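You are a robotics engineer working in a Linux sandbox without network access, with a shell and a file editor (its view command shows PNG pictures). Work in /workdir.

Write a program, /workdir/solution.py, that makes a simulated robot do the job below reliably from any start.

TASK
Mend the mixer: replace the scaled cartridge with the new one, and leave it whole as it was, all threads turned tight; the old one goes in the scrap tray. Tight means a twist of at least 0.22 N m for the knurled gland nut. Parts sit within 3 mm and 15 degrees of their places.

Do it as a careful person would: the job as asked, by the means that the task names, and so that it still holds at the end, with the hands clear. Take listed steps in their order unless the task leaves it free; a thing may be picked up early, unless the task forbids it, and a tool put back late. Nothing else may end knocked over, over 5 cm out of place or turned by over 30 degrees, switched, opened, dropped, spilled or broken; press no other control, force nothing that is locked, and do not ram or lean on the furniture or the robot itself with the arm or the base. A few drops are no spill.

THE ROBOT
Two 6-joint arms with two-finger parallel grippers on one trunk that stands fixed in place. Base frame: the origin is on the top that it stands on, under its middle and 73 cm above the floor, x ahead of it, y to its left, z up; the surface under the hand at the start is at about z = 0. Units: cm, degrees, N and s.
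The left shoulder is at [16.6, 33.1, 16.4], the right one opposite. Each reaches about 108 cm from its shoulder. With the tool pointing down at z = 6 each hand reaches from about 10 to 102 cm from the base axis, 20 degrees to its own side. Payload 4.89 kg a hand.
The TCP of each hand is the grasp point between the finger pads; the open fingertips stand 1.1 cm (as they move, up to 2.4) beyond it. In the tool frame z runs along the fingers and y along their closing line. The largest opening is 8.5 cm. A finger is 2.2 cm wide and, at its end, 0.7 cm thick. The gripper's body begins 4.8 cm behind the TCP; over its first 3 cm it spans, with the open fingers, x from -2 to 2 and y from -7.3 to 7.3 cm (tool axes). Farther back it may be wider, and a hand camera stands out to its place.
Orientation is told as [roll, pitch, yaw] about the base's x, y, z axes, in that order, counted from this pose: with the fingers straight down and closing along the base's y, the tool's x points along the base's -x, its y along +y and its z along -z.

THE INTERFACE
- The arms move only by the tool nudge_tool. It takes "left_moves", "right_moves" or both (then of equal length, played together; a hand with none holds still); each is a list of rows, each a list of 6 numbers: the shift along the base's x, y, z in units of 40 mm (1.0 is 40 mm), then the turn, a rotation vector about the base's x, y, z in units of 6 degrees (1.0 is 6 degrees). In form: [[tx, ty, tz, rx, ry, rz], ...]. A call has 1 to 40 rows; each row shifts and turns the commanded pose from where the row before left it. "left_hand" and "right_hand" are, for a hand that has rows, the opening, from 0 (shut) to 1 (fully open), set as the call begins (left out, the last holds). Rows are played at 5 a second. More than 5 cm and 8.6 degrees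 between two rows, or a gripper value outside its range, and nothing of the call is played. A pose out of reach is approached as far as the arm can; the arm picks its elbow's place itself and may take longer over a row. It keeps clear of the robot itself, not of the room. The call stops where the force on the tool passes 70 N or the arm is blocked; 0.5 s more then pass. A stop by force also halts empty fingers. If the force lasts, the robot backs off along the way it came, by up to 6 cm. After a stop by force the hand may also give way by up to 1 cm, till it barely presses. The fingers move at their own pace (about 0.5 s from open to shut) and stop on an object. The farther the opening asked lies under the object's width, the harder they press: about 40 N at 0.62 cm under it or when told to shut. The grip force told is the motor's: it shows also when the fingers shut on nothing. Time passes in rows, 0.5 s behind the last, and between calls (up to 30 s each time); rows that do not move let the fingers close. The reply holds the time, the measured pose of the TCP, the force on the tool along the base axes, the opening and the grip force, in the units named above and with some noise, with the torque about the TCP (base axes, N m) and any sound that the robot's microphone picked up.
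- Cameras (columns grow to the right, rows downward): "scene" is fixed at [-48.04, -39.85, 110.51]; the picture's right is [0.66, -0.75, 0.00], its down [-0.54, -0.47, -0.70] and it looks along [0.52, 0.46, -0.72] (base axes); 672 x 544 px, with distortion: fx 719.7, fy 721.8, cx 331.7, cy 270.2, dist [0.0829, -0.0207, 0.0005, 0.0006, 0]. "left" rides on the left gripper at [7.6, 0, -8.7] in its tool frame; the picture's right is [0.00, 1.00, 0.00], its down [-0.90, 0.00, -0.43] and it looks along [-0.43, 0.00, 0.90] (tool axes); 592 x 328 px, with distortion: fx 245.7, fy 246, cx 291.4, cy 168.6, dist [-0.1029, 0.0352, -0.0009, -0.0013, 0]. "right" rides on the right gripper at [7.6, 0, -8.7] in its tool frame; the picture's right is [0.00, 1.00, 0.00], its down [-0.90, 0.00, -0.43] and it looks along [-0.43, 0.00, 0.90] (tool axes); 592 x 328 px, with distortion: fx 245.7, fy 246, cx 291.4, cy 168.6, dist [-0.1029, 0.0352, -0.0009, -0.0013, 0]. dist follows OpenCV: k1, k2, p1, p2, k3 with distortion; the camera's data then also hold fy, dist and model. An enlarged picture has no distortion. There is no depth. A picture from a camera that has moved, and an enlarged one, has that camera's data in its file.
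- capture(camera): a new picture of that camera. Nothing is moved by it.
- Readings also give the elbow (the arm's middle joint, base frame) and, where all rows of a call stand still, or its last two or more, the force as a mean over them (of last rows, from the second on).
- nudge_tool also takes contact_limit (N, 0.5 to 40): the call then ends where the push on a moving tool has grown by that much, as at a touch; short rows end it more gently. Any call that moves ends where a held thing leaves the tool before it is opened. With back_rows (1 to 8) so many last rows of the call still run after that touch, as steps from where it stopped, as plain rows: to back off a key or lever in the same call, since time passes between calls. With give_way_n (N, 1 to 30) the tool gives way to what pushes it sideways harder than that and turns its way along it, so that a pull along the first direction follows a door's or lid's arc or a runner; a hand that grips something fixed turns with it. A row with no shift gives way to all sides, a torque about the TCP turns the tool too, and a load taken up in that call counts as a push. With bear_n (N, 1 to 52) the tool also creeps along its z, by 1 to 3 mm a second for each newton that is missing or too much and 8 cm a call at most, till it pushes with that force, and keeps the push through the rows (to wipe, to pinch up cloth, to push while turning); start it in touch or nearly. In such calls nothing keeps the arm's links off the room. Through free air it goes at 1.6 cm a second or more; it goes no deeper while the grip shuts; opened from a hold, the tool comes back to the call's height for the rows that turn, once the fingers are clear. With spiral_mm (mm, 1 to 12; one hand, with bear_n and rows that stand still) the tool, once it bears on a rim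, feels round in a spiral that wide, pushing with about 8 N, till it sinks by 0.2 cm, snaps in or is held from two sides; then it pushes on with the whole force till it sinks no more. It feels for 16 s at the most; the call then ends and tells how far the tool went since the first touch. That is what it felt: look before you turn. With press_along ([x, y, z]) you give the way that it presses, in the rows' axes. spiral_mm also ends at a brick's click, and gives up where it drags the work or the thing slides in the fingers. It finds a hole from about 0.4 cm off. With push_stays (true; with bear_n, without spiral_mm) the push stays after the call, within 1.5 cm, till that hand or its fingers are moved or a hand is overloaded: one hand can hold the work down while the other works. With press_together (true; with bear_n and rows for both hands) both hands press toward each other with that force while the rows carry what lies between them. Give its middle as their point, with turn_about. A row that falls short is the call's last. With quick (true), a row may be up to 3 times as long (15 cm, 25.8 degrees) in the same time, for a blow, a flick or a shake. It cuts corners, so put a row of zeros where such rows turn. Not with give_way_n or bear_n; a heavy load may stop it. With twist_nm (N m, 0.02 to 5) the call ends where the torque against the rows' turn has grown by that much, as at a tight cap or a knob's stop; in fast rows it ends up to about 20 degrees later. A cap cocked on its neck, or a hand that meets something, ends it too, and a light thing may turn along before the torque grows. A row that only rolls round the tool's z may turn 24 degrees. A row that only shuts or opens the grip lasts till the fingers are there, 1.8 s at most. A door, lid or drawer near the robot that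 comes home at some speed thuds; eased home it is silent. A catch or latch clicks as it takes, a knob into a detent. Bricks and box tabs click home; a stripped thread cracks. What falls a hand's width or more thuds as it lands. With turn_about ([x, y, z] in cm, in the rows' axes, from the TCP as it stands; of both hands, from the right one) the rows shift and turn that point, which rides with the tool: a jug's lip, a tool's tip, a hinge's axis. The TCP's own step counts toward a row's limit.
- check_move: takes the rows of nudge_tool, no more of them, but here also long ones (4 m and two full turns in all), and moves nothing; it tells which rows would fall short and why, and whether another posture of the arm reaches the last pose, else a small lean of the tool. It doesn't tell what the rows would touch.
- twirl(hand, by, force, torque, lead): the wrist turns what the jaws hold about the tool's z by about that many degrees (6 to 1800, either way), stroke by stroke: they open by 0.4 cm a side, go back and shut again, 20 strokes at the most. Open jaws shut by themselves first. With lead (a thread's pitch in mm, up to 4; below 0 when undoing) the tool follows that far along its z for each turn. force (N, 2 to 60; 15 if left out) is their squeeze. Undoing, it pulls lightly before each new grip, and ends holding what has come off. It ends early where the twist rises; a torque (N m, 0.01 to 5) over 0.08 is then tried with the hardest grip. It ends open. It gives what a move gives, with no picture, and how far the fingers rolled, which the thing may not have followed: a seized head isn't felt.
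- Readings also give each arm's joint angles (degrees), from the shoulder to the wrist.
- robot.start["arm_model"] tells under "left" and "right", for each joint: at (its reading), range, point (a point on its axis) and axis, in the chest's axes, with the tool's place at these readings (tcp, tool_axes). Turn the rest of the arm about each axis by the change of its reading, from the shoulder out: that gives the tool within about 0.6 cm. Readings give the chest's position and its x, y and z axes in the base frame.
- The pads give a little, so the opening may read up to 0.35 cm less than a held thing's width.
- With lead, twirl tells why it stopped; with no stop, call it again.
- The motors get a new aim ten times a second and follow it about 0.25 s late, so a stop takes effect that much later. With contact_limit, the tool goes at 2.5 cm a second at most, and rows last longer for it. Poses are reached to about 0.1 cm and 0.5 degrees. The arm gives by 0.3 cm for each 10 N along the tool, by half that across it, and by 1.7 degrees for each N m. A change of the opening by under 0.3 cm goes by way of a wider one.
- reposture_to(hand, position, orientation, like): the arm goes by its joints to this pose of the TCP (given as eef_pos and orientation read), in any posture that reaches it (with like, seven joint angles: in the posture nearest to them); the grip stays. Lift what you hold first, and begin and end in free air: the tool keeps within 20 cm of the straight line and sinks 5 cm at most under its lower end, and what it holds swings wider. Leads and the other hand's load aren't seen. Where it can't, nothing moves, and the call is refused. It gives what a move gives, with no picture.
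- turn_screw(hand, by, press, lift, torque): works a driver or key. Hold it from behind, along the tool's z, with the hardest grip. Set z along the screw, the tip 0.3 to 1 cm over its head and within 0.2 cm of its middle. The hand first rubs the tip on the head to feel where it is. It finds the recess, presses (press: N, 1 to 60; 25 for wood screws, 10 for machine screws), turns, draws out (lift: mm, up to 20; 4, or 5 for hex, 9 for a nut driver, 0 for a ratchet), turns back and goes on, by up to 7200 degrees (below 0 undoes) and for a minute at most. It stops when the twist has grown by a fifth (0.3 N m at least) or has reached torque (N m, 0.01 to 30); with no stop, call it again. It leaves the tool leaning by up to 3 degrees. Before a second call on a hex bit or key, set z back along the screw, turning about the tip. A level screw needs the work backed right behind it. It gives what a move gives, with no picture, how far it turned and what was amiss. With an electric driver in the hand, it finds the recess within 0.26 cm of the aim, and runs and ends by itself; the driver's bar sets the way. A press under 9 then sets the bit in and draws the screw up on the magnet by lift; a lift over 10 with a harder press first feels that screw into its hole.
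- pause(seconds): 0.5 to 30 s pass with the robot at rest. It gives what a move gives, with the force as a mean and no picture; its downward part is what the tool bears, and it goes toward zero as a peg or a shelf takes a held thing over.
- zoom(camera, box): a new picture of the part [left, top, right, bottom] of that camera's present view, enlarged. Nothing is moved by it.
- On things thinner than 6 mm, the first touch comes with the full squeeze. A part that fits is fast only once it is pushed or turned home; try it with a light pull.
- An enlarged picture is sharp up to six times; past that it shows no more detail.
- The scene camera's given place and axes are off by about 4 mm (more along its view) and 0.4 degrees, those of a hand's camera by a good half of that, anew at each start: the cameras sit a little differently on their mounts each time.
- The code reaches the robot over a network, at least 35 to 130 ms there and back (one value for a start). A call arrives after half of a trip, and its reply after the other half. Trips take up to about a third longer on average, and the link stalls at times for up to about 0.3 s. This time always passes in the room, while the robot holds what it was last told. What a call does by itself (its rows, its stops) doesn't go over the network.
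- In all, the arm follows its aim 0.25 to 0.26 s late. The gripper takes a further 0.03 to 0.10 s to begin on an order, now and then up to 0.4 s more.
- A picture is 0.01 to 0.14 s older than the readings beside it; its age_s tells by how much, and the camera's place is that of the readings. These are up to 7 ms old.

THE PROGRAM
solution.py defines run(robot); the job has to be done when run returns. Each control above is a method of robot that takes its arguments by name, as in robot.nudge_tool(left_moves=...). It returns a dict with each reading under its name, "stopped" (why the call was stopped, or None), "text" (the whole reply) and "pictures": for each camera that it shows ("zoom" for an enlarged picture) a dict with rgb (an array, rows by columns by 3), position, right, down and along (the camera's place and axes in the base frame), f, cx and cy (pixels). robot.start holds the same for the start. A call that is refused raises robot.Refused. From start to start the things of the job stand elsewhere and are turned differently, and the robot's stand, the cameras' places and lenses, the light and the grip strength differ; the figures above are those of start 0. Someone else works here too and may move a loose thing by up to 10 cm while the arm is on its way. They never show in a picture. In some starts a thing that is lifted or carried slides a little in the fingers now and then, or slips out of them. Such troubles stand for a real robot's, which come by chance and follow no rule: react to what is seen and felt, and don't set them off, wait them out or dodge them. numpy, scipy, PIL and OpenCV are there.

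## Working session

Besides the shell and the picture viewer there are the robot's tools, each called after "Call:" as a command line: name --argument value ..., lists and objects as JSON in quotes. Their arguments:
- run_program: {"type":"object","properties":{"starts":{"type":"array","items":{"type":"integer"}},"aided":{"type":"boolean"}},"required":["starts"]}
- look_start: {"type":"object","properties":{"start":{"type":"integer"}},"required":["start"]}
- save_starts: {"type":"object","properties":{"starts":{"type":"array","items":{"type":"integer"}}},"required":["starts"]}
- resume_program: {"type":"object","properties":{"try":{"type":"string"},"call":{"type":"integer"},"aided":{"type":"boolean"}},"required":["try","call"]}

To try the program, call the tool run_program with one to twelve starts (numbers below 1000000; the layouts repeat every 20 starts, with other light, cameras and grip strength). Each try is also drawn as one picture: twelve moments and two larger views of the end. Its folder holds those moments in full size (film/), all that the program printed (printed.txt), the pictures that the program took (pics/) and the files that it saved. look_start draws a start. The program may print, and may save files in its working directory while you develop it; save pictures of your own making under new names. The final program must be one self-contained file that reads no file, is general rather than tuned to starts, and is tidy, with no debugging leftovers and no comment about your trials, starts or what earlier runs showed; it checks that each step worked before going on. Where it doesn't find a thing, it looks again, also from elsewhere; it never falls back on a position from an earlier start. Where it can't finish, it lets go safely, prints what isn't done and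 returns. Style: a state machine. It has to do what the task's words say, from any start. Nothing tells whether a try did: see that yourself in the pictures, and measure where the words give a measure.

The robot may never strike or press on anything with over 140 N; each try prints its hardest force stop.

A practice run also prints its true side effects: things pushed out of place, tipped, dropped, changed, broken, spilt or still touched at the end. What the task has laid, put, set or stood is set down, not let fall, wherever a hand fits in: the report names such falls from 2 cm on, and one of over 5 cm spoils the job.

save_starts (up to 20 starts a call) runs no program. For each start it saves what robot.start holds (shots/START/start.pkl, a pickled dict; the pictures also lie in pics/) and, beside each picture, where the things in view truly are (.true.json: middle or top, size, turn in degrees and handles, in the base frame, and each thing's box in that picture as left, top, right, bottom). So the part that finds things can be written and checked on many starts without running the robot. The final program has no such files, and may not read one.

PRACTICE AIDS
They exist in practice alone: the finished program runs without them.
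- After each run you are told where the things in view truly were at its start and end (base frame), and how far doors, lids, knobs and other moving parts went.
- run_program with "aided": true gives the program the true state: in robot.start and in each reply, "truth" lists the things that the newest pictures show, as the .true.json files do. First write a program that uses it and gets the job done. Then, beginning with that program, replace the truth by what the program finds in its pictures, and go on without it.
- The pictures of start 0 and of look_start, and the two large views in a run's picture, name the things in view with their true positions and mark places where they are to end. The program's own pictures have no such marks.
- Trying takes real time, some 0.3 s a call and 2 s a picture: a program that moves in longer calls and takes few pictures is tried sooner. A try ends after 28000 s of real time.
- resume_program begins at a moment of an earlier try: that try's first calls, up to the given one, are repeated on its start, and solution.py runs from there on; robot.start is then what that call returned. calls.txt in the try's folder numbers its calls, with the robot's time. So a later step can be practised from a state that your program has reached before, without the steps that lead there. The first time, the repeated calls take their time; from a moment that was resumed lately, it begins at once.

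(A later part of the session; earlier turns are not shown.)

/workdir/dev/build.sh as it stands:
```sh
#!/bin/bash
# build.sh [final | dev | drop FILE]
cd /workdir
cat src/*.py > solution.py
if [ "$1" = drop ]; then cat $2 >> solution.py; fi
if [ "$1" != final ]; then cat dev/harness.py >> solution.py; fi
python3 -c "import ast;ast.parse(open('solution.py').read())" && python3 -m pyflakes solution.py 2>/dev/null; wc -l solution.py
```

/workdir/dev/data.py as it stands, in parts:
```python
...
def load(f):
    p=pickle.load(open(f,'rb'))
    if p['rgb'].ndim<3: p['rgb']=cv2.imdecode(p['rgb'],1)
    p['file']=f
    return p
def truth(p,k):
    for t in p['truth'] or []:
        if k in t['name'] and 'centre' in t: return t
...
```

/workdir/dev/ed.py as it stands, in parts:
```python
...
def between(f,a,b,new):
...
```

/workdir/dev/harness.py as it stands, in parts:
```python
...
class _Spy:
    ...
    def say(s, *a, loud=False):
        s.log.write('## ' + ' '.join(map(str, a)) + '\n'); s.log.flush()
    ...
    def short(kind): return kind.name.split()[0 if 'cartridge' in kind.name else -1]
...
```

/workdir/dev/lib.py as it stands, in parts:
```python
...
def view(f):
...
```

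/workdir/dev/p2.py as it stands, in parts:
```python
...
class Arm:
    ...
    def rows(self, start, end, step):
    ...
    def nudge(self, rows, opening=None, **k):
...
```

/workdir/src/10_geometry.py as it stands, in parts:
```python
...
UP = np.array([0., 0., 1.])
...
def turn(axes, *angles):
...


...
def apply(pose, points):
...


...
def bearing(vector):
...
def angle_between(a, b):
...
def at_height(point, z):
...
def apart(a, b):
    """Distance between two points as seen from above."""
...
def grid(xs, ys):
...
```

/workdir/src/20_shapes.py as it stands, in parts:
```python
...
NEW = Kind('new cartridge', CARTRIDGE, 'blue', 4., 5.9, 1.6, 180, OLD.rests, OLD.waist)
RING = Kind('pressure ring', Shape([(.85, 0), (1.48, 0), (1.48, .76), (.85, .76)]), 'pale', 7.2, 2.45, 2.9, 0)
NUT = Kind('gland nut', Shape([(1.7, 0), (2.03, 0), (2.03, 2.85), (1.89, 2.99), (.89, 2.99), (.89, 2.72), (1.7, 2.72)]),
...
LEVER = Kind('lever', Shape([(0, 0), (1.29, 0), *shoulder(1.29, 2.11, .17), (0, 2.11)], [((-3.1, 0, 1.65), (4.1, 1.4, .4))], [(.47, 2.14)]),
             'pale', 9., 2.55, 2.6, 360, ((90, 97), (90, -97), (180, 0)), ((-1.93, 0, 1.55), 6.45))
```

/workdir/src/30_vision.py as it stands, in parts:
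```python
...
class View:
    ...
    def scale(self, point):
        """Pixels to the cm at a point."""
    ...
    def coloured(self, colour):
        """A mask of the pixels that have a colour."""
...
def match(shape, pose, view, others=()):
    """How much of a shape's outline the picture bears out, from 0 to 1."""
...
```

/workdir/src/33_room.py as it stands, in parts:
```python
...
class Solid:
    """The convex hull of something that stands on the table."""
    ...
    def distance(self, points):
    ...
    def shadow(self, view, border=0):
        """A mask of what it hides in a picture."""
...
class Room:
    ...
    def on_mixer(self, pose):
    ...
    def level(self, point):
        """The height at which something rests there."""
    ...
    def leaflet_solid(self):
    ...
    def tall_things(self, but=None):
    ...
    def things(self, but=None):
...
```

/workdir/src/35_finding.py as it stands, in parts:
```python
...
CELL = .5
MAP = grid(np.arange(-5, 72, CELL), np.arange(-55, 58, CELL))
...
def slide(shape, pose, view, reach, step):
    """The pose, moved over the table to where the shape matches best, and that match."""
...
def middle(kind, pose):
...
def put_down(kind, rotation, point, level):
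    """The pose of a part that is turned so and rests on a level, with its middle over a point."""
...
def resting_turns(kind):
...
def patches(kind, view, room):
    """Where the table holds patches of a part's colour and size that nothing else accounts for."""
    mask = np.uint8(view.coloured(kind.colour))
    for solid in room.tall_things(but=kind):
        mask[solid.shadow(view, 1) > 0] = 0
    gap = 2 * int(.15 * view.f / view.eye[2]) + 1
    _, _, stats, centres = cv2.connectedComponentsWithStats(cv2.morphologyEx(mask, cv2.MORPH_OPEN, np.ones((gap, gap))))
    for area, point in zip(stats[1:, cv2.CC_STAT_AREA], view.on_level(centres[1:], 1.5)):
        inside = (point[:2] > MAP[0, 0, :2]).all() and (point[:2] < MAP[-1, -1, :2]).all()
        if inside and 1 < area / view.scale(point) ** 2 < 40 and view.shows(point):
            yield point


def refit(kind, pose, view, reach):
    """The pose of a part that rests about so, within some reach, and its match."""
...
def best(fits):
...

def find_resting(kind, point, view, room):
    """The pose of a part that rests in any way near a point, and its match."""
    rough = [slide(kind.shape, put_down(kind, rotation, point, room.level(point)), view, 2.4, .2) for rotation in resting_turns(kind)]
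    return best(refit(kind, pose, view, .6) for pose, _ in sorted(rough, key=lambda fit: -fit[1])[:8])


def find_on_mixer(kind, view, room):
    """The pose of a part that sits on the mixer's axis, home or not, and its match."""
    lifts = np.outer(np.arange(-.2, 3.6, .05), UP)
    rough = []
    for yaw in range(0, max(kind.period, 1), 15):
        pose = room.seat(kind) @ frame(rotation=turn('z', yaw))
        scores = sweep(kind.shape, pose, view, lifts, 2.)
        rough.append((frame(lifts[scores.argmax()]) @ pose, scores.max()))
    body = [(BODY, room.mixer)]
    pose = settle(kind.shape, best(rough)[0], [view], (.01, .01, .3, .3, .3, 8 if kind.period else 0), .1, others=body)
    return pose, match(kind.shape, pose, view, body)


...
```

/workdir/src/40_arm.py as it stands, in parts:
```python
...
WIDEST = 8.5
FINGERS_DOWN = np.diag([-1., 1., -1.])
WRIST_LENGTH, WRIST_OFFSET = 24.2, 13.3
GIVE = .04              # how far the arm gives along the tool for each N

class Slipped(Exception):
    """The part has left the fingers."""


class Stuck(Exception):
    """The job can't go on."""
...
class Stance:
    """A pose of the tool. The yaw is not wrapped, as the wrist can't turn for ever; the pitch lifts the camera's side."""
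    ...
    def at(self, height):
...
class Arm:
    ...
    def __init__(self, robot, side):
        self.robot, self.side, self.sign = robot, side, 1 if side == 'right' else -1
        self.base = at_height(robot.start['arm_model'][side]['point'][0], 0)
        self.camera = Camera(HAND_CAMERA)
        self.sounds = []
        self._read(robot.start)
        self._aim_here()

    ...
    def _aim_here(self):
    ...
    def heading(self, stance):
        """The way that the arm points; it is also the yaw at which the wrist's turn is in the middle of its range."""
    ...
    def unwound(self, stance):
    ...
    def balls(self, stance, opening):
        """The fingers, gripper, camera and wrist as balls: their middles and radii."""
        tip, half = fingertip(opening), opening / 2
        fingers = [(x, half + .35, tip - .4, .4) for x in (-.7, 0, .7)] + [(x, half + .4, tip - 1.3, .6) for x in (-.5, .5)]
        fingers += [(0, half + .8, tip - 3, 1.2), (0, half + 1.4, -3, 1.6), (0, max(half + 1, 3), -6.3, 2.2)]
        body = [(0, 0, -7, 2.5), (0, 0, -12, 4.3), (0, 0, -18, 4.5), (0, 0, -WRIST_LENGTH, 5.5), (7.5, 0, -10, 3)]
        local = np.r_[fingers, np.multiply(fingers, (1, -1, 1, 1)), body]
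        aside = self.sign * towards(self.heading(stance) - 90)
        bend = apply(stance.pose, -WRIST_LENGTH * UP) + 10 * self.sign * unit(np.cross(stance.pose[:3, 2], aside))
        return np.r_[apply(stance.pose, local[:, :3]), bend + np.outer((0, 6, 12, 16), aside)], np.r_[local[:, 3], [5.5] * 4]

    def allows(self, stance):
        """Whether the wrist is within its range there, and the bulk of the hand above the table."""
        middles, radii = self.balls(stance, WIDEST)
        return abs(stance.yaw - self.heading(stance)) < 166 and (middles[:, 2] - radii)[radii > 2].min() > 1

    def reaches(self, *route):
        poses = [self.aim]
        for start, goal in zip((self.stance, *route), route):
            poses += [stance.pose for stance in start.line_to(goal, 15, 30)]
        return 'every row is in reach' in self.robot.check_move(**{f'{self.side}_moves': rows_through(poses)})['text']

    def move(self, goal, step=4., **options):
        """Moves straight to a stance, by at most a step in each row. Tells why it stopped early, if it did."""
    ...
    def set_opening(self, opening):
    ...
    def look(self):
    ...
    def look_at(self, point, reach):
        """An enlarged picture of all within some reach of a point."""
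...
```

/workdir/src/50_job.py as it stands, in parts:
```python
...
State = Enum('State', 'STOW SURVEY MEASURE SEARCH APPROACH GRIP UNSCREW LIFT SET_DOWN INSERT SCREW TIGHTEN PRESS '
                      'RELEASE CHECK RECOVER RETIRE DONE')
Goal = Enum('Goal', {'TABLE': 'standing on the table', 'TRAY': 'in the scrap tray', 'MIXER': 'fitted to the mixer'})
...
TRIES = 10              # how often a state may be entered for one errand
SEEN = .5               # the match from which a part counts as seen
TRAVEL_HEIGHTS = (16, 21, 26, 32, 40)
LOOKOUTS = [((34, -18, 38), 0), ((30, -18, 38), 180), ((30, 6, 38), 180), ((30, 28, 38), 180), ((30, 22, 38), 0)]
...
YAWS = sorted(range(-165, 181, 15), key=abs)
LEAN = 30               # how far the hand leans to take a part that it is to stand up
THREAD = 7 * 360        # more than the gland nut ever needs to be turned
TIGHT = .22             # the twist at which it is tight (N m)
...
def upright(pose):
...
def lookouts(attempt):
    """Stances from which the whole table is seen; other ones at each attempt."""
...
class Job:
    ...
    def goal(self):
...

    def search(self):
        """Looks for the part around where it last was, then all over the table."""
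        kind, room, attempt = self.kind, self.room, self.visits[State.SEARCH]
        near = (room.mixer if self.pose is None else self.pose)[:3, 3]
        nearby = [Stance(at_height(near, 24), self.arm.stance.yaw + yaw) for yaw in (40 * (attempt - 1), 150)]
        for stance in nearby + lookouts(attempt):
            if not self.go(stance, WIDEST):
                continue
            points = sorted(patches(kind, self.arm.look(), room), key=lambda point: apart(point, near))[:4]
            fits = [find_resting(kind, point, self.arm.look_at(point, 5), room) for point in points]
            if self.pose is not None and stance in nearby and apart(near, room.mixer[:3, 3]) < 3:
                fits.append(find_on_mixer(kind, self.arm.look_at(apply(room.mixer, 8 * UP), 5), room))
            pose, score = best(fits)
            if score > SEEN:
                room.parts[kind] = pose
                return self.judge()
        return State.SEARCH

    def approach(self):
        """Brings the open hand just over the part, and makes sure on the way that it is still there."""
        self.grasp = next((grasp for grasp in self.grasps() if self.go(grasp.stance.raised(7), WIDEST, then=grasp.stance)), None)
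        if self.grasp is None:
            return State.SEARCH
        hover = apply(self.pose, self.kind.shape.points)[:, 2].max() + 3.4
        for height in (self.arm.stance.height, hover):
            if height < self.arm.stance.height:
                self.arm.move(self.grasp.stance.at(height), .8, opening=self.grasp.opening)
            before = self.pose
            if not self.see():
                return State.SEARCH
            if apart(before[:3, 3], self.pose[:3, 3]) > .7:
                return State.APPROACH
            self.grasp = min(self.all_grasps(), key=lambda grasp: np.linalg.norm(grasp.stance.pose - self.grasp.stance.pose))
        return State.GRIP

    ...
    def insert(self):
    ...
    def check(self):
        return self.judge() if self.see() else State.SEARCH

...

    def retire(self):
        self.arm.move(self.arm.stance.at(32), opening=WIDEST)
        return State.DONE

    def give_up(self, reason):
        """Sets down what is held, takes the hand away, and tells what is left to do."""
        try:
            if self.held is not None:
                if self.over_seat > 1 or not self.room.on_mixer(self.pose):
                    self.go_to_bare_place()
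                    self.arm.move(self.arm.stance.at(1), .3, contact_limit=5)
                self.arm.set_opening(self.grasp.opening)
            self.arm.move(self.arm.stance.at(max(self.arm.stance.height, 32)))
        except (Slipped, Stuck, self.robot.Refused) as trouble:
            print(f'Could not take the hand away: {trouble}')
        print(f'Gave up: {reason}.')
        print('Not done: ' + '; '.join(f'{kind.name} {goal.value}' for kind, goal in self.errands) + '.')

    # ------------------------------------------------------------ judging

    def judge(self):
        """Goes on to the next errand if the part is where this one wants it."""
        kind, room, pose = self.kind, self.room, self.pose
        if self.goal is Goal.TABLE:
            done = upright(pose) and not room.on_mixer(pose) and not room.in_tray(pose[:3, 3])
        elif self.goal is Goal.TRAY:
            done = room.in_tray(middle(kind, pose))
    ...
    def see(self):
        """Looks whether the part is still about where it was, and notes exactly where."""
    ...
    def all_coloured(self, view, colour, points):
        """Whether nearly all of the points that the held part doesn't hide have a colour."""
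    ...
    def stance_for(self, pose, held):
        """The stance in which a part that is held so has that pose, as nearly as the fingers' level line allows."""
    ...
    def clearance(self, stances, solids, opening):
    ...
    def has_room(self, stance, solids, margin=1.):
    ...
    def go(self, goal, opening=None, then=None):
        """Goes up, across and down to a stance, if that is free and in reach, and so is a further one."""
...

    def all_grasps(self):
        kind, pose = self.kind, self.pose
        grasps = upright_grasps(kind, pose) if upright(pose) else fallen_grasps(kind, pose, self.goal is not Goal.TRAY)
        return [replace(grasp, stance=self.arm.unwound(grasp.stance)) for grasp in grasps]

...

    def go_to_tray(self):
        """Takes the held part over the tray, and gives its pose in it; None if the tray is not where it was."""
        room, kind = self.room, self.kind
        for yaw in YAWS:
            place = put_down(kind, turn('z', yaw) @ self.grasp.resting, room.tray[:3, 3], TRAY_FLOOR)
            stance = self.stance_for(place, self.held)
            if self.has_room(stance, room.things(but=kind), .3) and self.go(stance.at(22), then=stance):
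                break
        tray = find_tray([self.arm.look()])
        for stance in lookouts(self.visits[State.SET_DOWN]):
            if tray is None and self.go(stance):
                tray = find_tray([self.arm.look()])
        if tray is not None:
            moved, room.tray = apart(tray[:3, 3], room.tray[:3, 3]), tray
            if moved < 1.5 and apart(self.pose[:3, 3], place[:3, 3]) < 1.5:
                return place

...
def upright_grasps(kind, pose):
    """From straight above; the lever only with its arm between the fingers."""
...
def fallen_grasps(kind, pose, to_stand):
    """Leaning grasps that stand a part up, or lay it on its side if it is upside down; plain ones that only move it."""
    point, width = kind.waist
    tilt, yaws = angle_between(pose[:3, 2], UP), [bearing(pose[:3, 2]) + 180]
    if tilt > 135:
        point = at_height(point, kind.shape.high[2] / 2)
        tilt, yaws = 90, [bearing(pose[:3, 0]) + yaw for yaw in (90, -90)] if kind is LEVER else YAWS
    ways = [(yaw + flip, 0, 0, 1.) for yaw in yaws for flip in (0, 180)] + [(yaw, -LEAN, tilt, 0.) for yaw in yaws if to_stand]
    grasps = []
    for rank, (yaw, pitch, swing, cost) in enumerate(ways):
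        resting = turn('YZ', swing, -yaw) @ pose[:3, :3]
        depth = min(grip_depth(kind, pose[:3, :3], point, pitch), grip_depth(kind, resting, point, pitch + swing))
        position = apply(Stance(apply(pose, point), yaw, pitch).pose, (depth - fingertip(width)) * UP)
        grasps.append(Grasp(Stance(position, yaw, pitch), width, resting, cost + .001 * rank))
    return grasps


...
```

```bash
cd /workdir; cp -r src /tmp/src_bak1; python3 - <<'E'
import sys; sys.path.insert(0,'dev'); from ed import *
sub('20_shapes.py',"""(1.48, .76), (.85, .76)]), 'pale', 7.2, 2.45, 2.9, 0)""","""(1.48, .76), (.85, .76)]), 'pale', 7.2, 2.45, 2.9, 0,
            ((90, 0),), ((0, 0, .38), 2.9))""")
sub('35_finding.py',"mask[solid.shadow(view, 1) > 0] = 0","mask[solid.shadow(view, 5) > 0] = 0")
between('35_finding.py','def find_resting(','def find_on_mixer(','''def lies_free(kind, pose, view, room):
    """Whether a fit has the part's colour, and table, plate or tray round it; a drawing or a mere edge has not."""
    solid, border = Solid(pose, kind.shape.points), int(.4 * view.scale(pose[:3, 3]))
    inside, around = solid.shadow(view), solid.shadow(view, 2 * border) - solid.shadow(view, border)
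    ground = np.max([view.coloured(colour) for colour in ('table', 'dark', 'red')], 0)
    return (min(other.distance(middle(kind, pose)) for other in room.tall_things(but=kind)) > .5
            and (view.coloured(kind.colour) * inside).sum() > .2 * inside.sum() and (ground * around).sum() > .5 * around.sum())


def find_resting(kind, point, view, room):
    """The pose of a part that rests in any way near a point, and its match."""
    rough = [slide(kind.shape, put_down(kind, rotation, point, room.level(point)), view, 2.4, .2) for rotation in resting_turns(kind)]
    fits = [refit(kind, pose, view, .6) for pose, _ in sorted(rough, key=lambda fit: -fit[1])[:8]]
    return best(fit for fit in fits if lies_free(kind, fit[0], view, room))


''')
sub('40_arm.py',"WRIST_LENGTH, WRIST_OFFSET = 24.2, 13.3","ARM_LENGTH, WRIST_LENGTH, WRIST_OFFSET = 81.7, 24.2, 13.3")
sub('40_arm.py',"        self.base = at_height(robot.start['arm_model'][side]['point'][0], 0)\n","""        self.shoulder = np.add(robot.start['chest position'], robot.start['arm_model'][side]['point'][0])
        self.base = at_height(self.shoulder, 0)
""")
sub('40_arm.py','''as balls: their middles and radii."""''','''as balls: their middles and radii. The last is the forearm's end."""''')
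sub('40_arm.py',"np.outer((0, 6, 12, 16), aside)","np.outer((0, 6, 16, WRIST_OFFSET), aside)")
between('40_arm.py','    def allows(','    def reaches(','''    def allows(self, stance):
        """Whether the arm and the wrist's turn reach so far, with the bulk of the hand above the table."""
        middles, radii = self.balls(stance, WIDEST)
        return (np.linalg.norm(middles[-1] - self.shoulder) < ARM_LENGTH - 1 and abs(stance.yaw - self.heading(stance)) < 166
                and (middles[:, 2] - radii)[radii > 2].min() > 1)

''')
sub('50_job.py',"SEEN = .5               # the match from which a part counts as seen\n","SEEN, SURE = .5, .6     # the match from which a part counts as seen, and from which no better one is sought\n")
between('50_job.py','    def search(self):','    def approach(self):','''    def search(self):
        """Looks for the part around where it last was, then all over the table."""
        kind, room, attempt, fits = self.kind, self.room, self.visits[State.SEARCH], []
        near = (room.mixer if self.pose is None else self.pose)[:3, 3]
        nearby = [Stance(at_height(near, 24), self.arm.stance.yaw + yaw) for yaw in (40 * (attempt - 1), 150)]
        for stance in nearby + lookouts(attempt):
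            if best(fits)[1] < SURE and self.go(stance, WIDEST):
                points = sorted(patches(kind, self.arm.look(), room), key=lambda point: apart(point, near))[:5]
                fits += [find_resting(kind, point, self.arm.look_at(point, 5), room) for point in points]
                if self.pose is not None and stance in nearby and apart(near, room.mixer[:3, 3]) < 3:
                    fits.append(find_on_mixer(kind, self.arm.look_at(apply(room.mixer, 8 * UP), 5), room))
        pose, score = best(fits)
        if score < SEEN:
            return State.SEARCH
        room.parts[kind] = pose
        return self.judge()

''')
sub('50_job.py',"min(self.all_grasps(), key=","min(self.all_grasps(self.pose), key=")
sub('50_job.py',"return self.judge() if self.see() else State.SEARCH","return self.judge() if upright(self.pose) and self.see() else State.SEARCH")
between('50_job.py','    def retire(self):','    # ------------------------------------------------------------ judging','''    def retire(self):
        self.arm.move(self.arm.stance.at(max(self.arm.stance.height, 30)), opening=WIDEST)
        return State.DONE

    def give_up(self, reason):
        """Sets down what is held, takes the hand away, and tells what is left to do."""
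        arm, steps = self.arm, []
        if self.held is not None:
            if self.over_seat > 1 or not self.room.on_mixer(self.pose):
                steps += [self.go_to_bare_place, lambda: arm.move(arm.stance.at(1), .3, contact_limit=5)]
            steps.append(lambda: arm.set_opening(self.grasp.opening))
        print(f'Gave up: {reason}.')
        for step in steps + [self.retire]:
            try:
                step()
            except (Slipped, Stuck, self.robot.Refused) as trouble:
                print(f'While letting go: {trouble}.')
        print('Not done: ' + '; '.join(f'{kind.name} {goal.value}' for kind, goal in self.errands) + '.')

''')
between('50_job.py','    def all_grasps(self):','    def go_to_tray(self):','''    def all_grasps(self, pose):
        grasps = upright_grasps(self.kind, pose) if upright(pose) else fallen_grasps(self.kind, pose, self.goal is not Goal.TRAY)
        return [replace(grasp, stance=self.arm.unwound(grasp.stance)) for grasp in grasps]

    def grasps(self):
        """The ways to take the part that leave the hand room, the best first."""
        solids = [self.room.leaflet_solid()] if self.room.on_mixer(self.pose) else self.room.things(but=self.kind)
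        room = {grasp: self.clearance([grasp.stance], solids, grasp.opening)
                for grasp in self.all_grasps(self.pose) if self.arm.allows(grasp.stance)}
        return sorted((grasp for grasp in room if room[grasp] > -.2), key=lambda grasp: grasp.cost - min(room[grasp], 1.5))

    def handy(self, place, solids):
        """Whether the part could well be taken from a place again."""
        return any(grasp.cost < DETOUR and self.has_room(grasp.stance, solids, 2) and self.arm.allows(grasp.stance.at(24))
                   for grasp in self.all_grasps(place))

    def go_to_bare_place(self):
        """Takes the held part over a free place near the mixer, and gives its pose there; None if that is taken."""
        room, kind = self.room, self.kind
        solids = room.things(but=kind)
        points = MAP[::4, ::4][cv2.distanceTransform(np.uint8(room.bare), cv2.DIST_L2, 5)[::4, ::4] * CELL > 5]
        points = points[np.min([solid.distance(points) for solid in solids], 0) > 6.5]
        points = points[np.min([np.linalg.norm(points - self.arm.base * (abs(k), k, 0), axis=1) for k in (-1, 0, 1)], 0) > 22]
        for point in sorted(points, key=lambda point: apart(point, room.mixer[:3, 3])):
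            for yaw in sorted(range(-150, 181, 30), key=abs):
                place = put_down(kind, turn('z', yaw) @ self.grasp.resting, point, 0)
                stance = self.stance_for(place, self.held)
                if self.has_room(stance, solids, 3) and self.handy(place, solids) and self.go(stance.at(TRAVEL_HEIGHTS[0]), then=stance):
                    around = point + grid(*[np.arange(-3.5, 3.6, .5)] * 2).reshape(-1, 3)
                    if self.all_coloured(self.arm.look(), 'table', around):
                        return place
                    room.bare[np.linalg.norm(MAP - point, axis=-1) < 3] = 0
                    return None
        raise Stuck('there is no free place on the table')

''')
sub('50_job.py',"THREAD = 7 * 360 ","DETOUR = 1.             # the cost of a grasp that only moves such a part\nTHREAD = 7 * 360 ")
between('50_job.py',"    if tilt > 135:","    grasps = []",'''    if kind is RING:        # too low for a hand that leans far: it is set down aslant, and settles by itself
        tilt, yaws = 2 * LEAN, [yaws[0], yaws[0] + 180]
    elif tilt > 135:
        point = at_height(point, kind.shape.high[2] / 2)
        tilt, yaws = 90, [bearing(pose[:3, 0]) + yaw for yaw in (90, -90)] if kind is LEVER else YAWS
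    ways = [(yaw, -LEAN, tilt, 0.) for yaw in yaws if to_stand]
    ways += [(yaw + flip, 0, 0, DETOUR * to_stand) for yaw in yaws for flip in (0, 180)]
''')
sub('40_arm.py','''class Slipped(Exception):
    """The part has left the fingers."""''','''class Slipped(Exception):
    """The part has left the fingers."""''')
E
cd dev; cat > t5.py <<'E'
from lib import *
import time
for f,pose0,s0,err0 in pickle.load(open('fits.pkl','rb')):
    if err0<1.2 and 'new' in f: continue
    if s0<.47: continue
    v=view(f); pt=middle(v.kind,pose0)
    pose,s=find_resting(v.kind,pt,v,v.room); t=truth(v.p,v.key)
    if pose is None: print(short(f)[4:],'%.2f err %.1f -> none'%(s0,err0)); continue
    c=apply(pose,(v.kind.shape.low+v.kind.shape.high)/2); err=np.linalg.norm(c-t['centre']) if t else 99
    print(short(f)[4:],'%.2f err %.1f -> %.2f err %.1f tilt %.0f'%(s0,err0,s,err,angle_between(pose[:3,2],UP)))
E
python3 t5.py
```

```text
1/065_search_lever-tab 0.87 err 0.2 -> 0.87 err 0.2 tilt 87
1/066_search_lever-tab 0.85 err 0.1 -> 0.85 err 0.1 tilt 88
1/1138_search_nut-tab 0.93 err 0.1 -> 0.93 err 0.1 tilt 90
1/1951_search_ring-tab 0.49 err 99.0 -> none
1/1967_search_ring-tab 0.57 err 99.0 -> none
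10/071_search_lever-tab 0.56 err 22.4 -> none
10/072_search_lever-tab 0.56 err 0.2 -> 0.56 err 0.2 tilt 0
10/084_search_lever-tab 0.64 err 24.0 -> none
10/085_search_lever-tab 0.60 err 3.7 -> none
10/095_search_lever-tab 0.64 err 27.0 -> none
10/096_search_lever-tab 0.53 err 0.2 -> 0.53 err 0.2 tilt 0
10/103_search_lever-tab 0.60 err 23.9 -> 0.46 err 23.6 tilt 77
10/104_search_lever-tab 0.51 err 46.0 -> none
10/105_search_lever-tab 0.72 err 31.3 -> none
10/117_search_lever-tab 0.72 err 0.2 -> 0.72 err 0.2 tilt 0
10/118_search_lever-tab 0.70 err 0.3 -> 0.70 err 0.3 tilt 0
10/119_search_lever-tab 0.56 err 19.9 -> none
10/141_search_dome-tab 0.76 err 0.1 -> 0.76 err 0.1 tilt 180
10/467_search_ring-mix 0.58 err 1.6 -> 0.78 err 0.2 tilt 90
10/523_search_ring-mix 0.62 err 1.7 -> 0.78 err 0.2 tilt 90
10/543_search_ring-mix 0.62 err 1.6 -> 0.79 err 0.2 tilt 90
10/603_search_ring-mix 0.58 err 1.8 -> 0.77 err 0.3 tilt 90
10/623_search_ring-mix 0.50 err 1.9 -> 0.71 err 0.3 tilt 90
10/642_search_ring-mix 0.52 err 11.6 -> none
10/663_search_ring-mix 0.53 err 1.6 -> 0.76 err 0.2 tilt 90
10/684_search_ring-mix 0.58 err 1.7 -> 0.76 err 0.3 tilt 90
10/704_search_ring-mix 0.56 err 1.8 -> 0.75 err 0.4 tilt 90
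13/135_search_nut-tab 0.84 err 0.0 -> 0.84 err 0.0 tilt 0
13/473_search_dome-mix 0.85 err 0.1 -> 0.85 err 0.1 tilt 0
2/064_search_lever-tab 0.77 err 0.2 -> 0.77 err 0.2 tilt 180
2/080_search_lever-tab 0.84 err 0.1 -> 0.84 err 0.1 tilt 180
2/081_search_lever-tab 0.84 err 0.1 -> 0.84 err 0.1 tilt 180
2/082_search_lever-tab 0.55 err 36.9 -> none
2/220_search_nut-tab 0.88 err 0.1 -> 0.88 err 0.1 tilt 0
2/241_search_ring-tab 0.91 err 0.1 -> 0.91 err 0.1 tilt 0
2/468_search_lever-mix 0.73 err 0.2 -> 0.73 err 0.2 tilt 89
4/138_search_nut-tab 0.85 err 0.0 -> 0.85 err 0.0 tilt 0
4/159_search_ring-tab 0.88 err 0.0 -> 0.88 err 0.0 tilt 0
4/181_search_scaled-tra 0.72 err 0.1 -> 0.71 err 0.1 tilt 89
4/392_search_dome-mix 0.86 err 0.1 -> 0.86 err 0.1 tilt 0
4/410_search_dome-mix 0.82 err 0.1 -> 0.82 err 0.1 tilt 0
4/428_search_dome-mix 0.75 err 0.1 -> 0.75 err 0.1 tilt 180
4/429_search_dome-mix 0.76 err 0.1 -> 0.76 err 0.1 tilt 180
4/1063_search_lever-mix 0.69 err 0.1 -> 0.69 err 0.1 tilt 0
6/065_search_lever-tab 0.64 err 2.6 -> 0.64 err 2.6 tilt 180
6/109_search_lever-tab 0.60 err 98.0 -> none
6/128_search_lever-tab 0.52 err 102.7 -> none
6/129_search_lever-tab 0.54 err 40.6 -> none
6/142_search_lever-tab 0.54 err 27.7 -> 0.54 err 27.6 tilt 95
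6/151_search_lever-tab 0.52 err 25.2 -> 0.52 err 25.2 tilt 84
6/164_search_lever-tab 0.47 err 25.3 -> 0.46 err 25.3 tilt 76
6/174_search_lever-tab 0.55 err 94.6 -> none
6/194_search_lever-tab 0.64 err 99.1 -> none
6/210_search_lever-tab 0.56 err 37.4 -> none
6/211_search_lever-tab 0.54 err 26.3 -> 0.57 err 25.8 tilt 119
6/230_search_lever-tab 0.50 err 39.7 -> none
6/231_search_lever-tab 0.55 err 42.3 -> none
6/232_search_lever-tab 0.51 err 44.1 -> none
6/233_search_lever-tab 0.56 err 47.8 -> none
6/249_search_lever-tab 0.51 err 97.0 -> none
9/088_search_dome-tab 0.62 err 0.1 -> 0.62 err 0.1 tilt 0
9/272_search_nut-mix 0.83 err 0.0 -> 0.83 err 0.0 tilt 0
```

```bash
cd /workdir; cat > dev/drop.py <<'E'


def _DROP(spy, job, short):
    import random
    arm = job.arm; nudge = arm._nudge; done = set(); rnd = random.SystemRandom(); left = [None]
    def dropping(rows, opening=None, **k):
        key = (job.kind.name, job.goal) if job.errands else None
        if job.held is None: left[0] = None
        elif spy.tag.startswith('lift') and key not in done:
            done.add(key); left[0] = rnd.randrange(5, 36) if rnd.random() < _P else None
        if left[0] is not None and opening is None and 'bear_n' not in k and 'twist_nm' not in k:
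            if left[0] < len(rows):
                i, left[0] = left[0], None
                if i and (stop := nudge(rows[:i], **k)): return stop
                nudge(rows[i:i + 2], arm.opening + 1); arm._aim_here()
                spy.say('FORCED DROP', short(job.kind), arm.position, spy.tag); raise Slipped
            left[0] -= len(rows)
        return nudge(rows, opening, **k)
    arm._nudge = dropping
_P = .4
E
dev/build.sh drop dev/drop.py
```

```text
1418 solution.py
```

Call:
run_program --starts '[41,42,43,45,47,48,50,52,54,55,57,59]' --aided true

```text
start 41: the program ran to its end; ended at 569 s after 356 calls; force stops 0; side effects: none; picture: runs/023_start41/film.png
truly, at the start (base frame, cm): new cartridge middle [30.3, 0.4, 3.2], turned -23.0 degrees; mixer lever middle [22.0, 10.0, 10.0], turned -90.0 degrees; chrome dome middle [24.0, 10.0, 6.9], turned -90.0 degrees; scrap tray top [20.3, -5.6, 0.4], turned -105.0 degrees; mixer leaflet middle [49.1, 6.5, 13.3], turned -100.0 degrees
truly, at the end (base frame, cm): new cartridge middle [30.3, 0.4, 3.2], turned -23.0 degrees; mixer lever middle [24.9, 25.1, 3.2], turned -89.0 degrees; chrome dome middle [24.0, 10.0, 6.9], turned -90.0 degrees; scaled cartridge middle [24.0, 10.0, 7.2], turned -90.0 degrees; scrap tray top [20.3, -5.6, 0.4], turned -105.0 degrees; mixer leaflet middle [49.1, 6.5, 13.3], turned -100.0 degrees
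[355] Gave up: step APPROACH failed 10 times.
[356] Not done: lever standing on the table; dome standing on the table; gland nut standing on the table; pressure ring standing on the table; scaled cartridge in the scrap tray; new cartridge fitted to the mixer; pressure ring fitted to the mixer; gland nut fitted to the mixer; dome fitted to the mixer; lever fitted to the mixer.
[356] t 569.2 real 1096 extra: reco:lever-tab#61 sear:lever-tab#64 ap sear:lever-tab#82 ap sear:lever-tab#101 appr:lever-tab#117 sear:lever-tab#121 appr:lever-tab#150 sear:lever-tab#155 appr:lever-tab#169 sear:lever-tab#173 appr:lever-tab#210 sear:lever-tab#214 appr:lever-tab#240 sear:lever-tab#244 appr:lever-tab#286 sear:lever-tab#290 appr:lever-tab#305 sear:lever-tab#309

start 42: the program ran to its end; ended at 857 s after 482 calls; force stops 0; side effects: mixer worn was dropped, not set down; picture: runs/023_start42/film.png
truly, at the start (base frame, cm): new cartridge middle [30.2, 32.4, 3.2], turned 69.0 degrees; mixer lever middle [32.0, 20.0, 10.0], turned -90.0 degrees; chrome dome middle [34.0, 20.0, 6.9], turned -90.0 degrees; scrap tray top [18.8, 4.2, 0.4], turned 100.0 degrees; mixer leaflet middle [54.5, 21.1, 13.3], turned -76.0 degrees; scrap tray middle [18.8, 4.2, 1.3], turned 100.0 degrees
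truly, at the end (base frame, cm): new cartridge middle [34.0, 20.0, 7.2], turned -89.0 degrees; pressure ring middle [34.0, 20.0, 7.6], turned 52.0 degrees; mixer lever middle [34.0, 5.3, 1.1], turned 110.0 degrees; knurled gland nut middle [28.8, 39.2, 1.5], turned -136.0 degrees; chrome dome middle [17.0, 19.0, 1.9], turned -90.0 degrees; scaled cartridge middle [19.0, 4.4, 3.6], turned -91.0 degrees; scrap tray top [18.8, 4.2, 0.4], turned 100.0 degrees; mixer leaflet middle [54.5, 21.1, 13.3], turned -76.0 degrees; scrap tray middle [18.8, 4.2, 1.3], turned 100.0 degrees
[474] Gave up: step LIFT failed 10 times.
[482] While letting go: a place is out of reach.
[482] Not done: gland nut fitted to the mixer; dome fitted to the mixer; lever fitted to the mixer.
[482] t 857.2 real 1809 extra: reco:lever-tab#58 sear:lever-tab#61 ap gr li se sear:lever-tab#92 ap gr li se re ch reco:nut-tab#182 sear:nut-tab#185 reco:ring-tab#222 sear:ring-tab#225 reco:scaled-tra#246 sear:scaled-tra#249 reco:ring-mix#293 sear:ring-mix#296 ap gr li in ap gr li li in lift:nut-mix#383 in lift:nut-mix#396 inse:nut-mix#399 lift:nut-mix#409 inse:nut-mix#412 lift:nut-mix#422 inse:nut-mix#425 lift:nut-mix#435 inse:nut-mix#438 lift:nut-mix#448 inse:nut-mix#451 lift:nut-mix#461 inse:nut-mix#464

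start 43: the program ran to its end; ended at 452 s after 326 calls; force stops 0; side effects: mixer dome on the floor; picture: runs/023_start43/film.png
truly, at the start (base frame, cm): new cartridge middle [32.2, -2.4, 3.2], turned 123.0 degrees; mixer lever middle [32.0, 15.0, 10.0], turned -90.0 degrees; chrome dome middle [34.0, 15.0, 6.9], turned -90.0 degrees; scrap tray top [24.5, -13.9, 0.4], turned -55.0 degrees; mixer leaflet middle [55.2, 19.3, 13.3], turned -74.0 degrees; scrap tray middle [24.5, -13.9, 1.3], turned -55.0 degrees
truly, at the end (base frame, cm): new cartridge middle [32.2, -2.4, 3.2], turned 123.0 degrees; mixer lever middle [31.1, 29.0, 1.1], turned -90.0 degrees; knurled gland nut middle [34.0, 15.0, 6.9], turned -90.0 degrees; scaled cartridge middle [34.0, 15.0, 7.2], turned -90.0 degrees; scrap tray top [24.5, -13.9, 0.4], turned -55.0 degrees; mixer leaflet middle [55.2, 19.3, 13.3], turned -74.0 degrees
[325] Gave up: step APPROACH failed 10 times.
[326] Not done: dome standing on the table; gland nut standing on the table; pressure ring standing on the table; scaled cartridge in the scrap tray; new cartridge fitted to the mixer; pressure ring fitted to the mixer; gland nut fitted to the mixer; dome fitted to the mixer; lever fitted to the mixer.
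[326] t 451.9 real 809 extra: reco:dome-tab#81 sear:dome-tab#84 ap sear:dome-tab#112 ap sear:dome-tab#140 appr:dome-tab#148 sear:dome-tab#148 appr:dome-tab#184 sear:dome-tab#184 appr:dome-tab#188 sear:dome-tab#193 appr:dome-tab#216 sear:dome-tab#220 appr:dome-tab#250 sear:dome-tab#250 appr:dome-tab#259 sear:dome-tab#259 appr:dome-tab#288 sear:dome-tab#288

start 45: the program ran to its end; ended at 647 s after 496 calls; force stops 0; side effects: none; picture: runs/023_start45/film.png
truly, at the start (base frame, cm): new cartridge middle [22.0, -6.4, 3.2], turned -164.0 degrees; mixer lever middle [32.0, 5.0, 10.0], turned -90.0 degrees; chrome dome middle [34.0, 5.0, 6.9], turned -90.0 degrees; scrap tray top [35.9, -16.3, 0.4], turned 30.0 degrees; mixer leaflet middle [60.2, 4.7, 13.3], turned -86.0 degrees; scrap tray middle [35.9, -16.3, 1.3], turned 30.0 degrees
truly, at the end (base frame, cm): new cartridge middle [34.0, 5.0, 7.2], turned 90.0 degrees; pressure ring middle [34.1, 5.0, 8.9], turned -86.0 degrees; mixer lever middle [31.0, 19.1, 1.1], turned -90.0 degrees; knurled gland nut middle [41.0, 19.1, 1.5], turned -97.0 degrees; chrome dome middle [21.0, 12.9, 1.9], turned -120.0 degrees; scaled cartridge middle [36.0, -15.9, 3.6], turned -96.0 degrees; scrap tray top [35.9, -16.3, 0.4], turned 30.0 degrees; mixer leaflet middle [60.2, 4.7, 13.3], turned -86.0 degrees; scrap tray middle [35.9, -16.3, 1.3], turned 30.0 degrees
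[495] Gave up: step SEARCH failed 10 times.
[496] Not done: pressure ring fitted to the mixer; gland nut fitted to the mixer; dome fitted to the mixer; lever fitted to the mixer.
[496] t 647.2 real 1193 extra: reco:dome-tab#86 sear:dome-tab#89 reco:new-mix#197 sear:new-mix#200 ap gr li reco:ring-mix#248 sear:ring-mix#251 ap sear:ring-mix#256 sear:ring-mix#296 ap sear:ring-mix#325 appr:ring-mix#335 sear:ring-mix#339 appr:ring-mix#354 sear:ring-mix#358 appr:ring-mix#368 sear:ring-mix#372 appr:ring-mix#412 sear:ring-mix#416 appr:ring-mix#433 sear:ring-mix#437 appr:ring-mix#448 sear:ring-mix#452 appr:ring-mix#491

start 47: the program ran to its end; ended at 519 s after 369 calls; force stops 0; side effects: none; picture: runs/023_start47/film.png
truly, at the start (base frame, cm): new cartridge middle [28.5, 32.4, 3.2], turned -173.0 degrees; mixer lever middle [32.0, 20.0, 10.0], turned -90.0 degrees; chrome dome middle [34.0, 20.0, 6.9], turned -90.0 degrees; scrap tray top [31.5, -2.2, 0.4], turned -70.0 degrees; mixer leaflet middle [57.2, 14.3, 13.3], turned -85.0 degrees; scrap tray middle [31.5, -2.2, 1.3], turned -70.0 degrees
truly, at the end (base frame, cm): new cartridge middle [28.5, 32.4, 3.2], turned -173.0 degrees; mixer lever middle [19.4, 12.0, 1.1], turned -60.0 degrees; knurled gland nut middle [34.0, 20.0, 6.9], turned -90.0 degrees; chrome dome middle [34.1, 18.5, 9.4], turned -92.0 degrees; scrap tray top [31.5, -2.2, 0.4], turned -70.0 degrees; mixer leaflet middle [57.2, 14.3, 13.3], turned -85.0 degrees
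[368] Gave up: step APPROACH failed 10 times.
[369] Not done: dome standing on the table; gland nut standing on the table; pressure ring standing on the table; scaled cartridge in the scrap tray; new cartridge fitted to the mixer; pressure ring fitted to the mixer; gland nut fitted to the mixer; dome fitted to the mixer; lever fitted to the mixer.
[369] t 518.7 real 1044 extra: reco:dome-tab#77 sear:dome-tab#80 ap sear:dome-tab#93 ap sear:dome-tab#142 appr:dome-tab#149 sear:dome-tab#149 appr:dome-tab#175 sear:dome-tab#175 appr:dome-tab#179 sear:dome-tab#183 appr:dome-tab#220 sear:dome-tab#220 appr:dome-tab#245 sear:dome-tab#249 appr:dome-tab#288 sear:dome-tab#288 appr:dome-tab#328 sear:dome-tab#328

start 48: the program ran to its end; ended at 632 s after 603 calls; force stops 0; side effects: none; picture: runs/023_start48/film.png
truly, at the start (base frame, cm): new cartridge middle [29.1, 8.8, 3.2], turned 67.0 degrees; mixer lever middle [27.0, 20.0, 10.0], turned -90.0 degrees; chrome dome middle [29.0, 20.0, 6.9], turned -90.0 degrees; scrap tray top [29.1, -13.8, 0.4], turned -68.0 degrees; mixer leaflet middle [49.6, 15.9, 13.3], turned -90.0 degrees; scrap tray middle [29.1, -13.8, 1.3], turned -68.0 degrees
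truly, at the end (base frame, cm): new cartridge middle [29.0, 20.0, 7.2], turned 91.0 degrees; mixer lever middle [9.4, 27.8, 1.1], turned 35.0 degrees; chrome dome middle [29.0, 20.0, 6.9], turned -89.0 degrees; scaled cartridge middle [29.0, -13.5, 3.6], turned -89.0 degrees; scrap tray top [29.1, -13.8, 0.4], turned -68.0 degrees
[602] Gave up: step APPROACH failed 10 times.
[603] Not done: lever fitted to the mixer.
[603] t 631.6 real 1225 extra: reco:new-mix#196 sear:new-mix#199 ap gr li in reco:lever-mix#348 sear:lever-mix#351 ap sear:lever-mix#406 ap sear:lever-mix#430 appr:lever-mix#434 sear:lever-mix#454 appr:lever-mix#458 sear:lever-mix#478 appr:lever-mix#482 sear:lever-mix#502 appr:lever-mix#506 sear:lever-mix#526 appr:lever-mix#530 sear:lever-mix#550 appr:lever-mix#554 sear:lever-mix#574 appr:lever-mix#578 sear:lever-mix#598

start 50: the program ran to its end; ended at 611 s after 499 calls; force stops 0; side effects: mixer worn was dropped, not set down; picture: runs/023_start50/film.png
truly, at the start (base frame, cm): new cartridge middle [9.9, 2.1, 3.2], turned 169.0 degrees; mixer lever middle [22.0, 15.0, 10.0], turned -90.0 degrees; chrome dome middle [24.0, 15.0, 6.9], turned -90.0 degrees; mixer leaflet middle [40.5, 18.8, 13.3], turned -86.0 degrees; scrap tray middle [18.9, -10.8, 1.3], turned -122.0 degrees
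truly, at the end (base frame, cm): new cartridge middle [28.8, -19.0, 1.2], turned -90.0 degrees; pressure ring middle [42.8, -11.1, 0.4], turned -90.0 degrees; mixer lever middle [23.0, 1.0, 1.1], turned -90.0 degrees; knurled gland nut middle [30.1, 4.7, 1.5], turned 25.0 degrees; chrome dome middle [33.0, -11.0, 1.9], turned -61.0 degrees; scaled cartridge middle [18.9, -10.5, 3.6], turned -91.0 degrees; scrap tray top [18.9, -10.8, 0.4], turned -122.0 degrees; scrap tray middle [18.9, -10.8, 1.3], turned -122.0 degrees; mixer leaflet middle [41.2, 19.0, 13.3], turned -85.0 degrees
[498] Gave up: step APPROACH failed 10 times.
[499] Not done: new cartridge fitted to the mixer; pressure ring fitted to the mixer; gland nut fitted to the mixer; dome fitted to the mixer; lever fitted to the mixer.
[499] t 610.8 real 1057 extra: reco:dome-tab#87 sear:dome-tab#90 reco:nut-tab#134 sear:nut-tab#137 se reco:ring-tab#161 sear:ring-tab#164 reco:scaled-tra#187 sear:scaled-tra#190 reco:new-mix#211 sear:new-mix#214 ap gr li sear:new-mix#240 ap gr li se re ch sear:new-mix#271 appr:new-mix#276 grip:new-mix#287 lift:new-mix#290 se re ch sear:new-mix#302 appr:new-mix#307 grip:new-mix#318 lift:new-mix#321 set_:new-mix#324 rele:new-mix#331 chec:new-mix#333 sear:new-mix#333 appr:new-mix#338 grip:new-mix#349 lift:new-mix#352 set_:new-mix#355 rele:new-mix#362 chec:new-mix#364 sear:new-mix#364 appr:new-mix#374 grip:new-mix#385 lift:new-mix#388 set_:new-mix#391 rele:new-mix#398 chec:new-mix#400 sear:new-mix#400 appr:new-mix#405 grip:new-mix#416 lift:new-mix#419 set_:new-mix#422 rele:new-mix#429 chec:new-mix#431 sear:new-mix#431 appr:new-mix#436 grip:new-mix#447 lift:new-mix#450 set_:new-mix#453 rele:new-mix#460 chec:new-mix#462 sear:new-mix#462 appr:new-mix#467 grip:new-mix#478 lift:new-mix#481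 set_:new-mix#484 rele:new-mix#491 chec:new-mix#493 sear:new-mix#493

start 52: the program ran to its end; ended at 343 s after 249 calls; force stops 0; side effects: none; picture: runs/023_start52/film.png
truly, at the start (base frame, cm): new cartridge middle [44.9, 18.1, 3.2], turned 87.0 degrees; mixer lever middle [32.0, 15.0, 10.0], turned -90.0 degrees; chrome dome middle [34.0, 15.0, 6.9], turned -90.0 degrees; scrap tray top [32.2, -14.1, 0.4], turned -79.0 degrees; mixer leaflet middle [59.2, 22.1, 13.3], turned -93.0 degrees; scrap tray middle [32.2, -14.1, 1.3], turned -79.0 degrees
truly, at the end (base frame, cm): new cartridge middle [40.1, 16.8, 1.5], turned -115.0 degrees; pressure ring middle [21.0, 7.0, 0.4], turned -90.0 degrees; mixer lever middle [31.1, 1.1, 1.1], turned -90.0 degrees; knurled gland nut middle [23.2, 24.9, 1.5], turned -104.0 degrees; chrome dome middle [33.0, 29.0, 1.9], turned -90.0 degrees; scaled cartridge middle [32.0, -14.0, 3.6], turned -88.0 degrees; scrap tray top [32.2, -14.1, 0.4], turned -79.0 degrees; mixer leaflet middle [59.2, 22.1, 13.3], turned -93.0 degrees; scrap tray middle [32.2, -14.1, 1.3], turned -79.0 degrees
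[248] Gave up: step APPROACH failed 10 times.
[249] Not done: new cartridge fitted to the mixer; pressure ring fitted to the mixer; gland nut fitted to the mixer; dome fitted to the mixer; lever fitted to the mixer.
[249] t 343.2 real 615 extra: reco:new-mix#196 sear:new-mix#199 ap sear:new-mix#204 ap sear:new-mix#208 appr:new-mix#212 sear:new-mix#212 appr:new-mix#216 sear:new-mix#216 appr:new-mix#220 sear:new-mix#220 appr:new-mix#224 sear:new-mix#224 appr:new-mix#228 sear:new-mix#228 appr:new-mix#232 sear:new-mix#232 appr:new-mix#244 sear:new-mix#244

start 54: the program ran to its end; ended at 696 s after 548 calls; force stops 0; side effects: none; picture: runs/023_start54/film.png
truly, at the start (base frame, cm): new cartridge middle [30.2, -4.8, 3.2], turned -47.0 degrees; mixer lever middle [27.0, 10.0, 10.0], turned -90.0 degrees; chrome dome middle [29.0, 10.0, 6.9], turned -90.0 degrees; scrap tray top [17.5, -13.4, 0.4], turned 131.0 degrees; mixer leaflet middle [52.4, 9.9, 13.3], turned -78.0 degrees
truly, at the end (base frame, cm): mixer lever middle [27.0, 10.0, 9.9], turned -89.0 degrees; chrome dome middle [29.0, 10.0, 6.9], turned -89.0 degrees; scaled cartridge middle [18.0, -13.0, 3.6], turned -89.0 degrees; scrap tray top [17.5, -13.4, 0.4], turned 131.0 degrees; mixer leaflet middle [52.4, 9.9, 13.3], turned -78.0 degrees; scrap tray middle [17.5, -13.4, 1.3], turned 131.0 degrees
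[548] Done: the mixer is whole with its new cartridge, and the scaled one is in the tray.
[548] t 696.0 real 1284 extra: reco:ring-tab#153 sear:ring-tab#156 reco:scaled-tra#174 sear:scaled-tra#177 ap gr li se reco:nut-mix#274 sear:nut-mix#277 ap gr li in reco:lever-mix#395 sear:lever-mix#398 ap gr li sear:lever-mix#430 ap gr li se re ch sear:lever-mix#492 appr:lever-mix#499 grip:lever-mix#506 lift:lever-mix#509 se re ch appr:lever-mix#522 grip:lever-mix#529 lift:lever-mix#532 in rele:lever-mix#544 chec:lever-mix#546

start 55: the program ran to its end; ended at 385 s after 262 calls; force stops 0; side effects: mixer worn was dropped, not set down; picture: runs/023_start55/film.png
truly, at the start (base frame, cm): new cartridge middle [20.2, -9.3, 3.2], turned -98.0 degrees; mixer lever middle [22.0, 5.0, 10.0], turned -90.0 degrees; chrome dome middle [24.0, 5.0, 6.9], turned -90.0 degrees; scrap tray top [32.1, -23.5, 0.4], turned -73.0 degrees; mixer leaflet middle [43.7, 14.1, 13.3], turned -72.0 degrees; scrap tray middle [32.1, -23.5, 1.3], turned -73.0 degrees
truly, at the end (base frame, cm): new cartridge middle [20.2, -9.3, 3.2], turned -98.0 degrees; pressure ring middle [43.0, -17.0, 0.4], turned -106.0 degrees; mixer lever middle [21.5, 19.1, 1.1], turned -92.0 degrees; knurled gland nut middle [16.9, -16.9, 1.5], turned -112.0 degrees; chrome dome middle [29.0, -9.0, 1.9], turned -90.0 degrees; scaled cartridge middle [24.0, 0.1, 2.1], turned -98.0 degrees; scrap tray top [32.1, -23.5, 0.4], turned -73.0 degrees; mixer leaflet middle [43.7, 14.1, 13.3], turned -72.0 degrees; scrap tray middle [32.1, -23.5, 1.3], turned -73.0 degrees
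[261] Gave up: step APPROACH failed 10 times.
[262] Not done: scaled cartridge in the scrap tray; new cartridge fitted to the mixer; pressure ring fitted to the mixer; gland nut fitted to the mixer; dome fitted to the mixer; lever fitted to the mixer.
[262] t 384.7 real 658 extra: reco:lever-tab#62 sear:lever-tab#65 reco:nut-tab#128 sear:nut-tab#131 ap gr un li reco:scaled-tra#206 sear:scaled-tra#209 ap sear:scaled-tra#213 ap sear:scaled-tra#217 appr:scaled-tra#221 sear:scaled-tra#221 appr:scaled-tra#225 sear:scaled-tra#225 appr:scaled-tra#229 sear:scaled-tra#229 appr:scaled-tra#233 sear:scaled-tra#233 appr:scaled-tra#237 sear:scaled-tra#237 appr:scaled-tra#241 sear:scaled-tra#241 appr:scaled-tra#253 sear:scaled-tra#253

start 57: the program ran to its end; ended at 575 s after 451 calls; force stops 0; side effects: none; picture: runs/023_start57/film.png
truly, at the start (base frame, cm): new cartridge middle [19.7, 13.3, 3.2], turned 76.0 degrees; mixer lever middle [32.0, 10.0, 10.0], turned -90.0 degrees; chrome dome middle [34.0, 10.0, 6.9], turned -90.0 degrees; scrap tray top [33.9, -8.8, 0.4], turned 98.0 degrees; mixer leaflet middle [60.5, 15.1, 13.3], turned -82.0 degrees; scrap tray middle [33.9, -8.8, 1.3], turned 98.0 degrees
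truly, at the end (base frame, cm): mixer lever middle [32.1, 10.1, 10.0], turned -90.0 degrees; chrome dome middle [34.0, 10.0, 6.9], turned -90.0 degrees; scaled cartridge middle [34.0, -9.0, 3.6], turned -89.0 degrees; scrap tray top [33.9, -8.8, 0.4], turned 98.0 degrees; mixer leaflet middle [60.5, 15.1, 13.3], turned -82.0 degrees; scrap tray middle [33.9, -8.8, 1.3], turned 98.0 degrees
[451] Done: the mixer is whole with its new cartridge, and the scaled one is in the tray.
[451] t 575.3 real 1098 extra: reco:ring-tab#156 sear:ring-tab#159 reco:scaled-tra#190 sear:scaled-tra#193 reco:nut-mix#261 sear:nut-mix#264 ap gr li in

start 59: the program ran to its end; ended at 731 s after 578 calls; force stops 0; side effects: mixer worn was dropped, not set down; picture: runs/023_start59/film.png
truly, at the start (base frame, cm): new cartridge middle [40.4, 5.2, 3.2], turned 158.0 degrees; mixer lever middle [32.0, 20.0, 10.0], turned -90.0 degrees; chrome dome middle [34.0, 20.0, 6.9], turned -90.0 degrees; scrap tray top [31.4, -8.7, 0.4], turned -52.0 degrees; mixer leaflet middle [58.1, 14.5, 13.3], turned -84.0 degrees; scrap tray middle [31.4, -8.7, 1.3], turned -52.0 degrees
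truly, at the end (base frame, cm): new cartridge middle [34.0, 20.0, 7.2], turned -90.0 degrees; pressure ring middle [34.0, 20.1, 8.9], turned -89.0 degrees; mixer lever middle [19.3, 12.1, 1.1], turned -60.0 degrees; knurled gland nut middle [27.0, 5.0, 1.5], turned -105.0 degrees; chrome dome middle [33.1, 35.1, 1.9], turned -90.0 degrees; scaled cartridge middle [31.5, -8.4, 3.6], turned -89.0 degrees; scrap tray top [31.4, -8.7, 0.4], turned -52.0 degrees; mixer leaflet middle [58.1, 14.5, 13.3], turned -84.0 degrees; scrap tray middle [31.4, -8.7, 1.3], turned -52.0 degrees
[577] Gave up: step SEARCH failed 10 times.
[578] Not done: pressure ring fitted to the mixer; gland nut fitted to the mixer; dome fitted to the mixer; lever fitted to the mixer.
[578] t 730.5 real 1358 extra: reco:dome-tab#86 sear:dome-tab#89 reco:scaled-tra#179 sear:scaled-tra#182 reco:new-mix#200 sear:new-mix#203 ap gr li ap gr li in re ch reco:ring-mix#274 sear:ring-mix#277 ap sear:ring-mix#320 ap sear:ring-mix#362 appr:ring-mix#368 sear:ring-mix#372 sear:ring-mix#405 appr:ring-mix#427 sear:ring-mix#431 appr:ring-mix#441 sear:ring-mix#445 appr:ring-mix#467 sear:ring-mix#471 sear:ring-mix#505 sear:ring-mix#535 appr:ring-mix#573
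```

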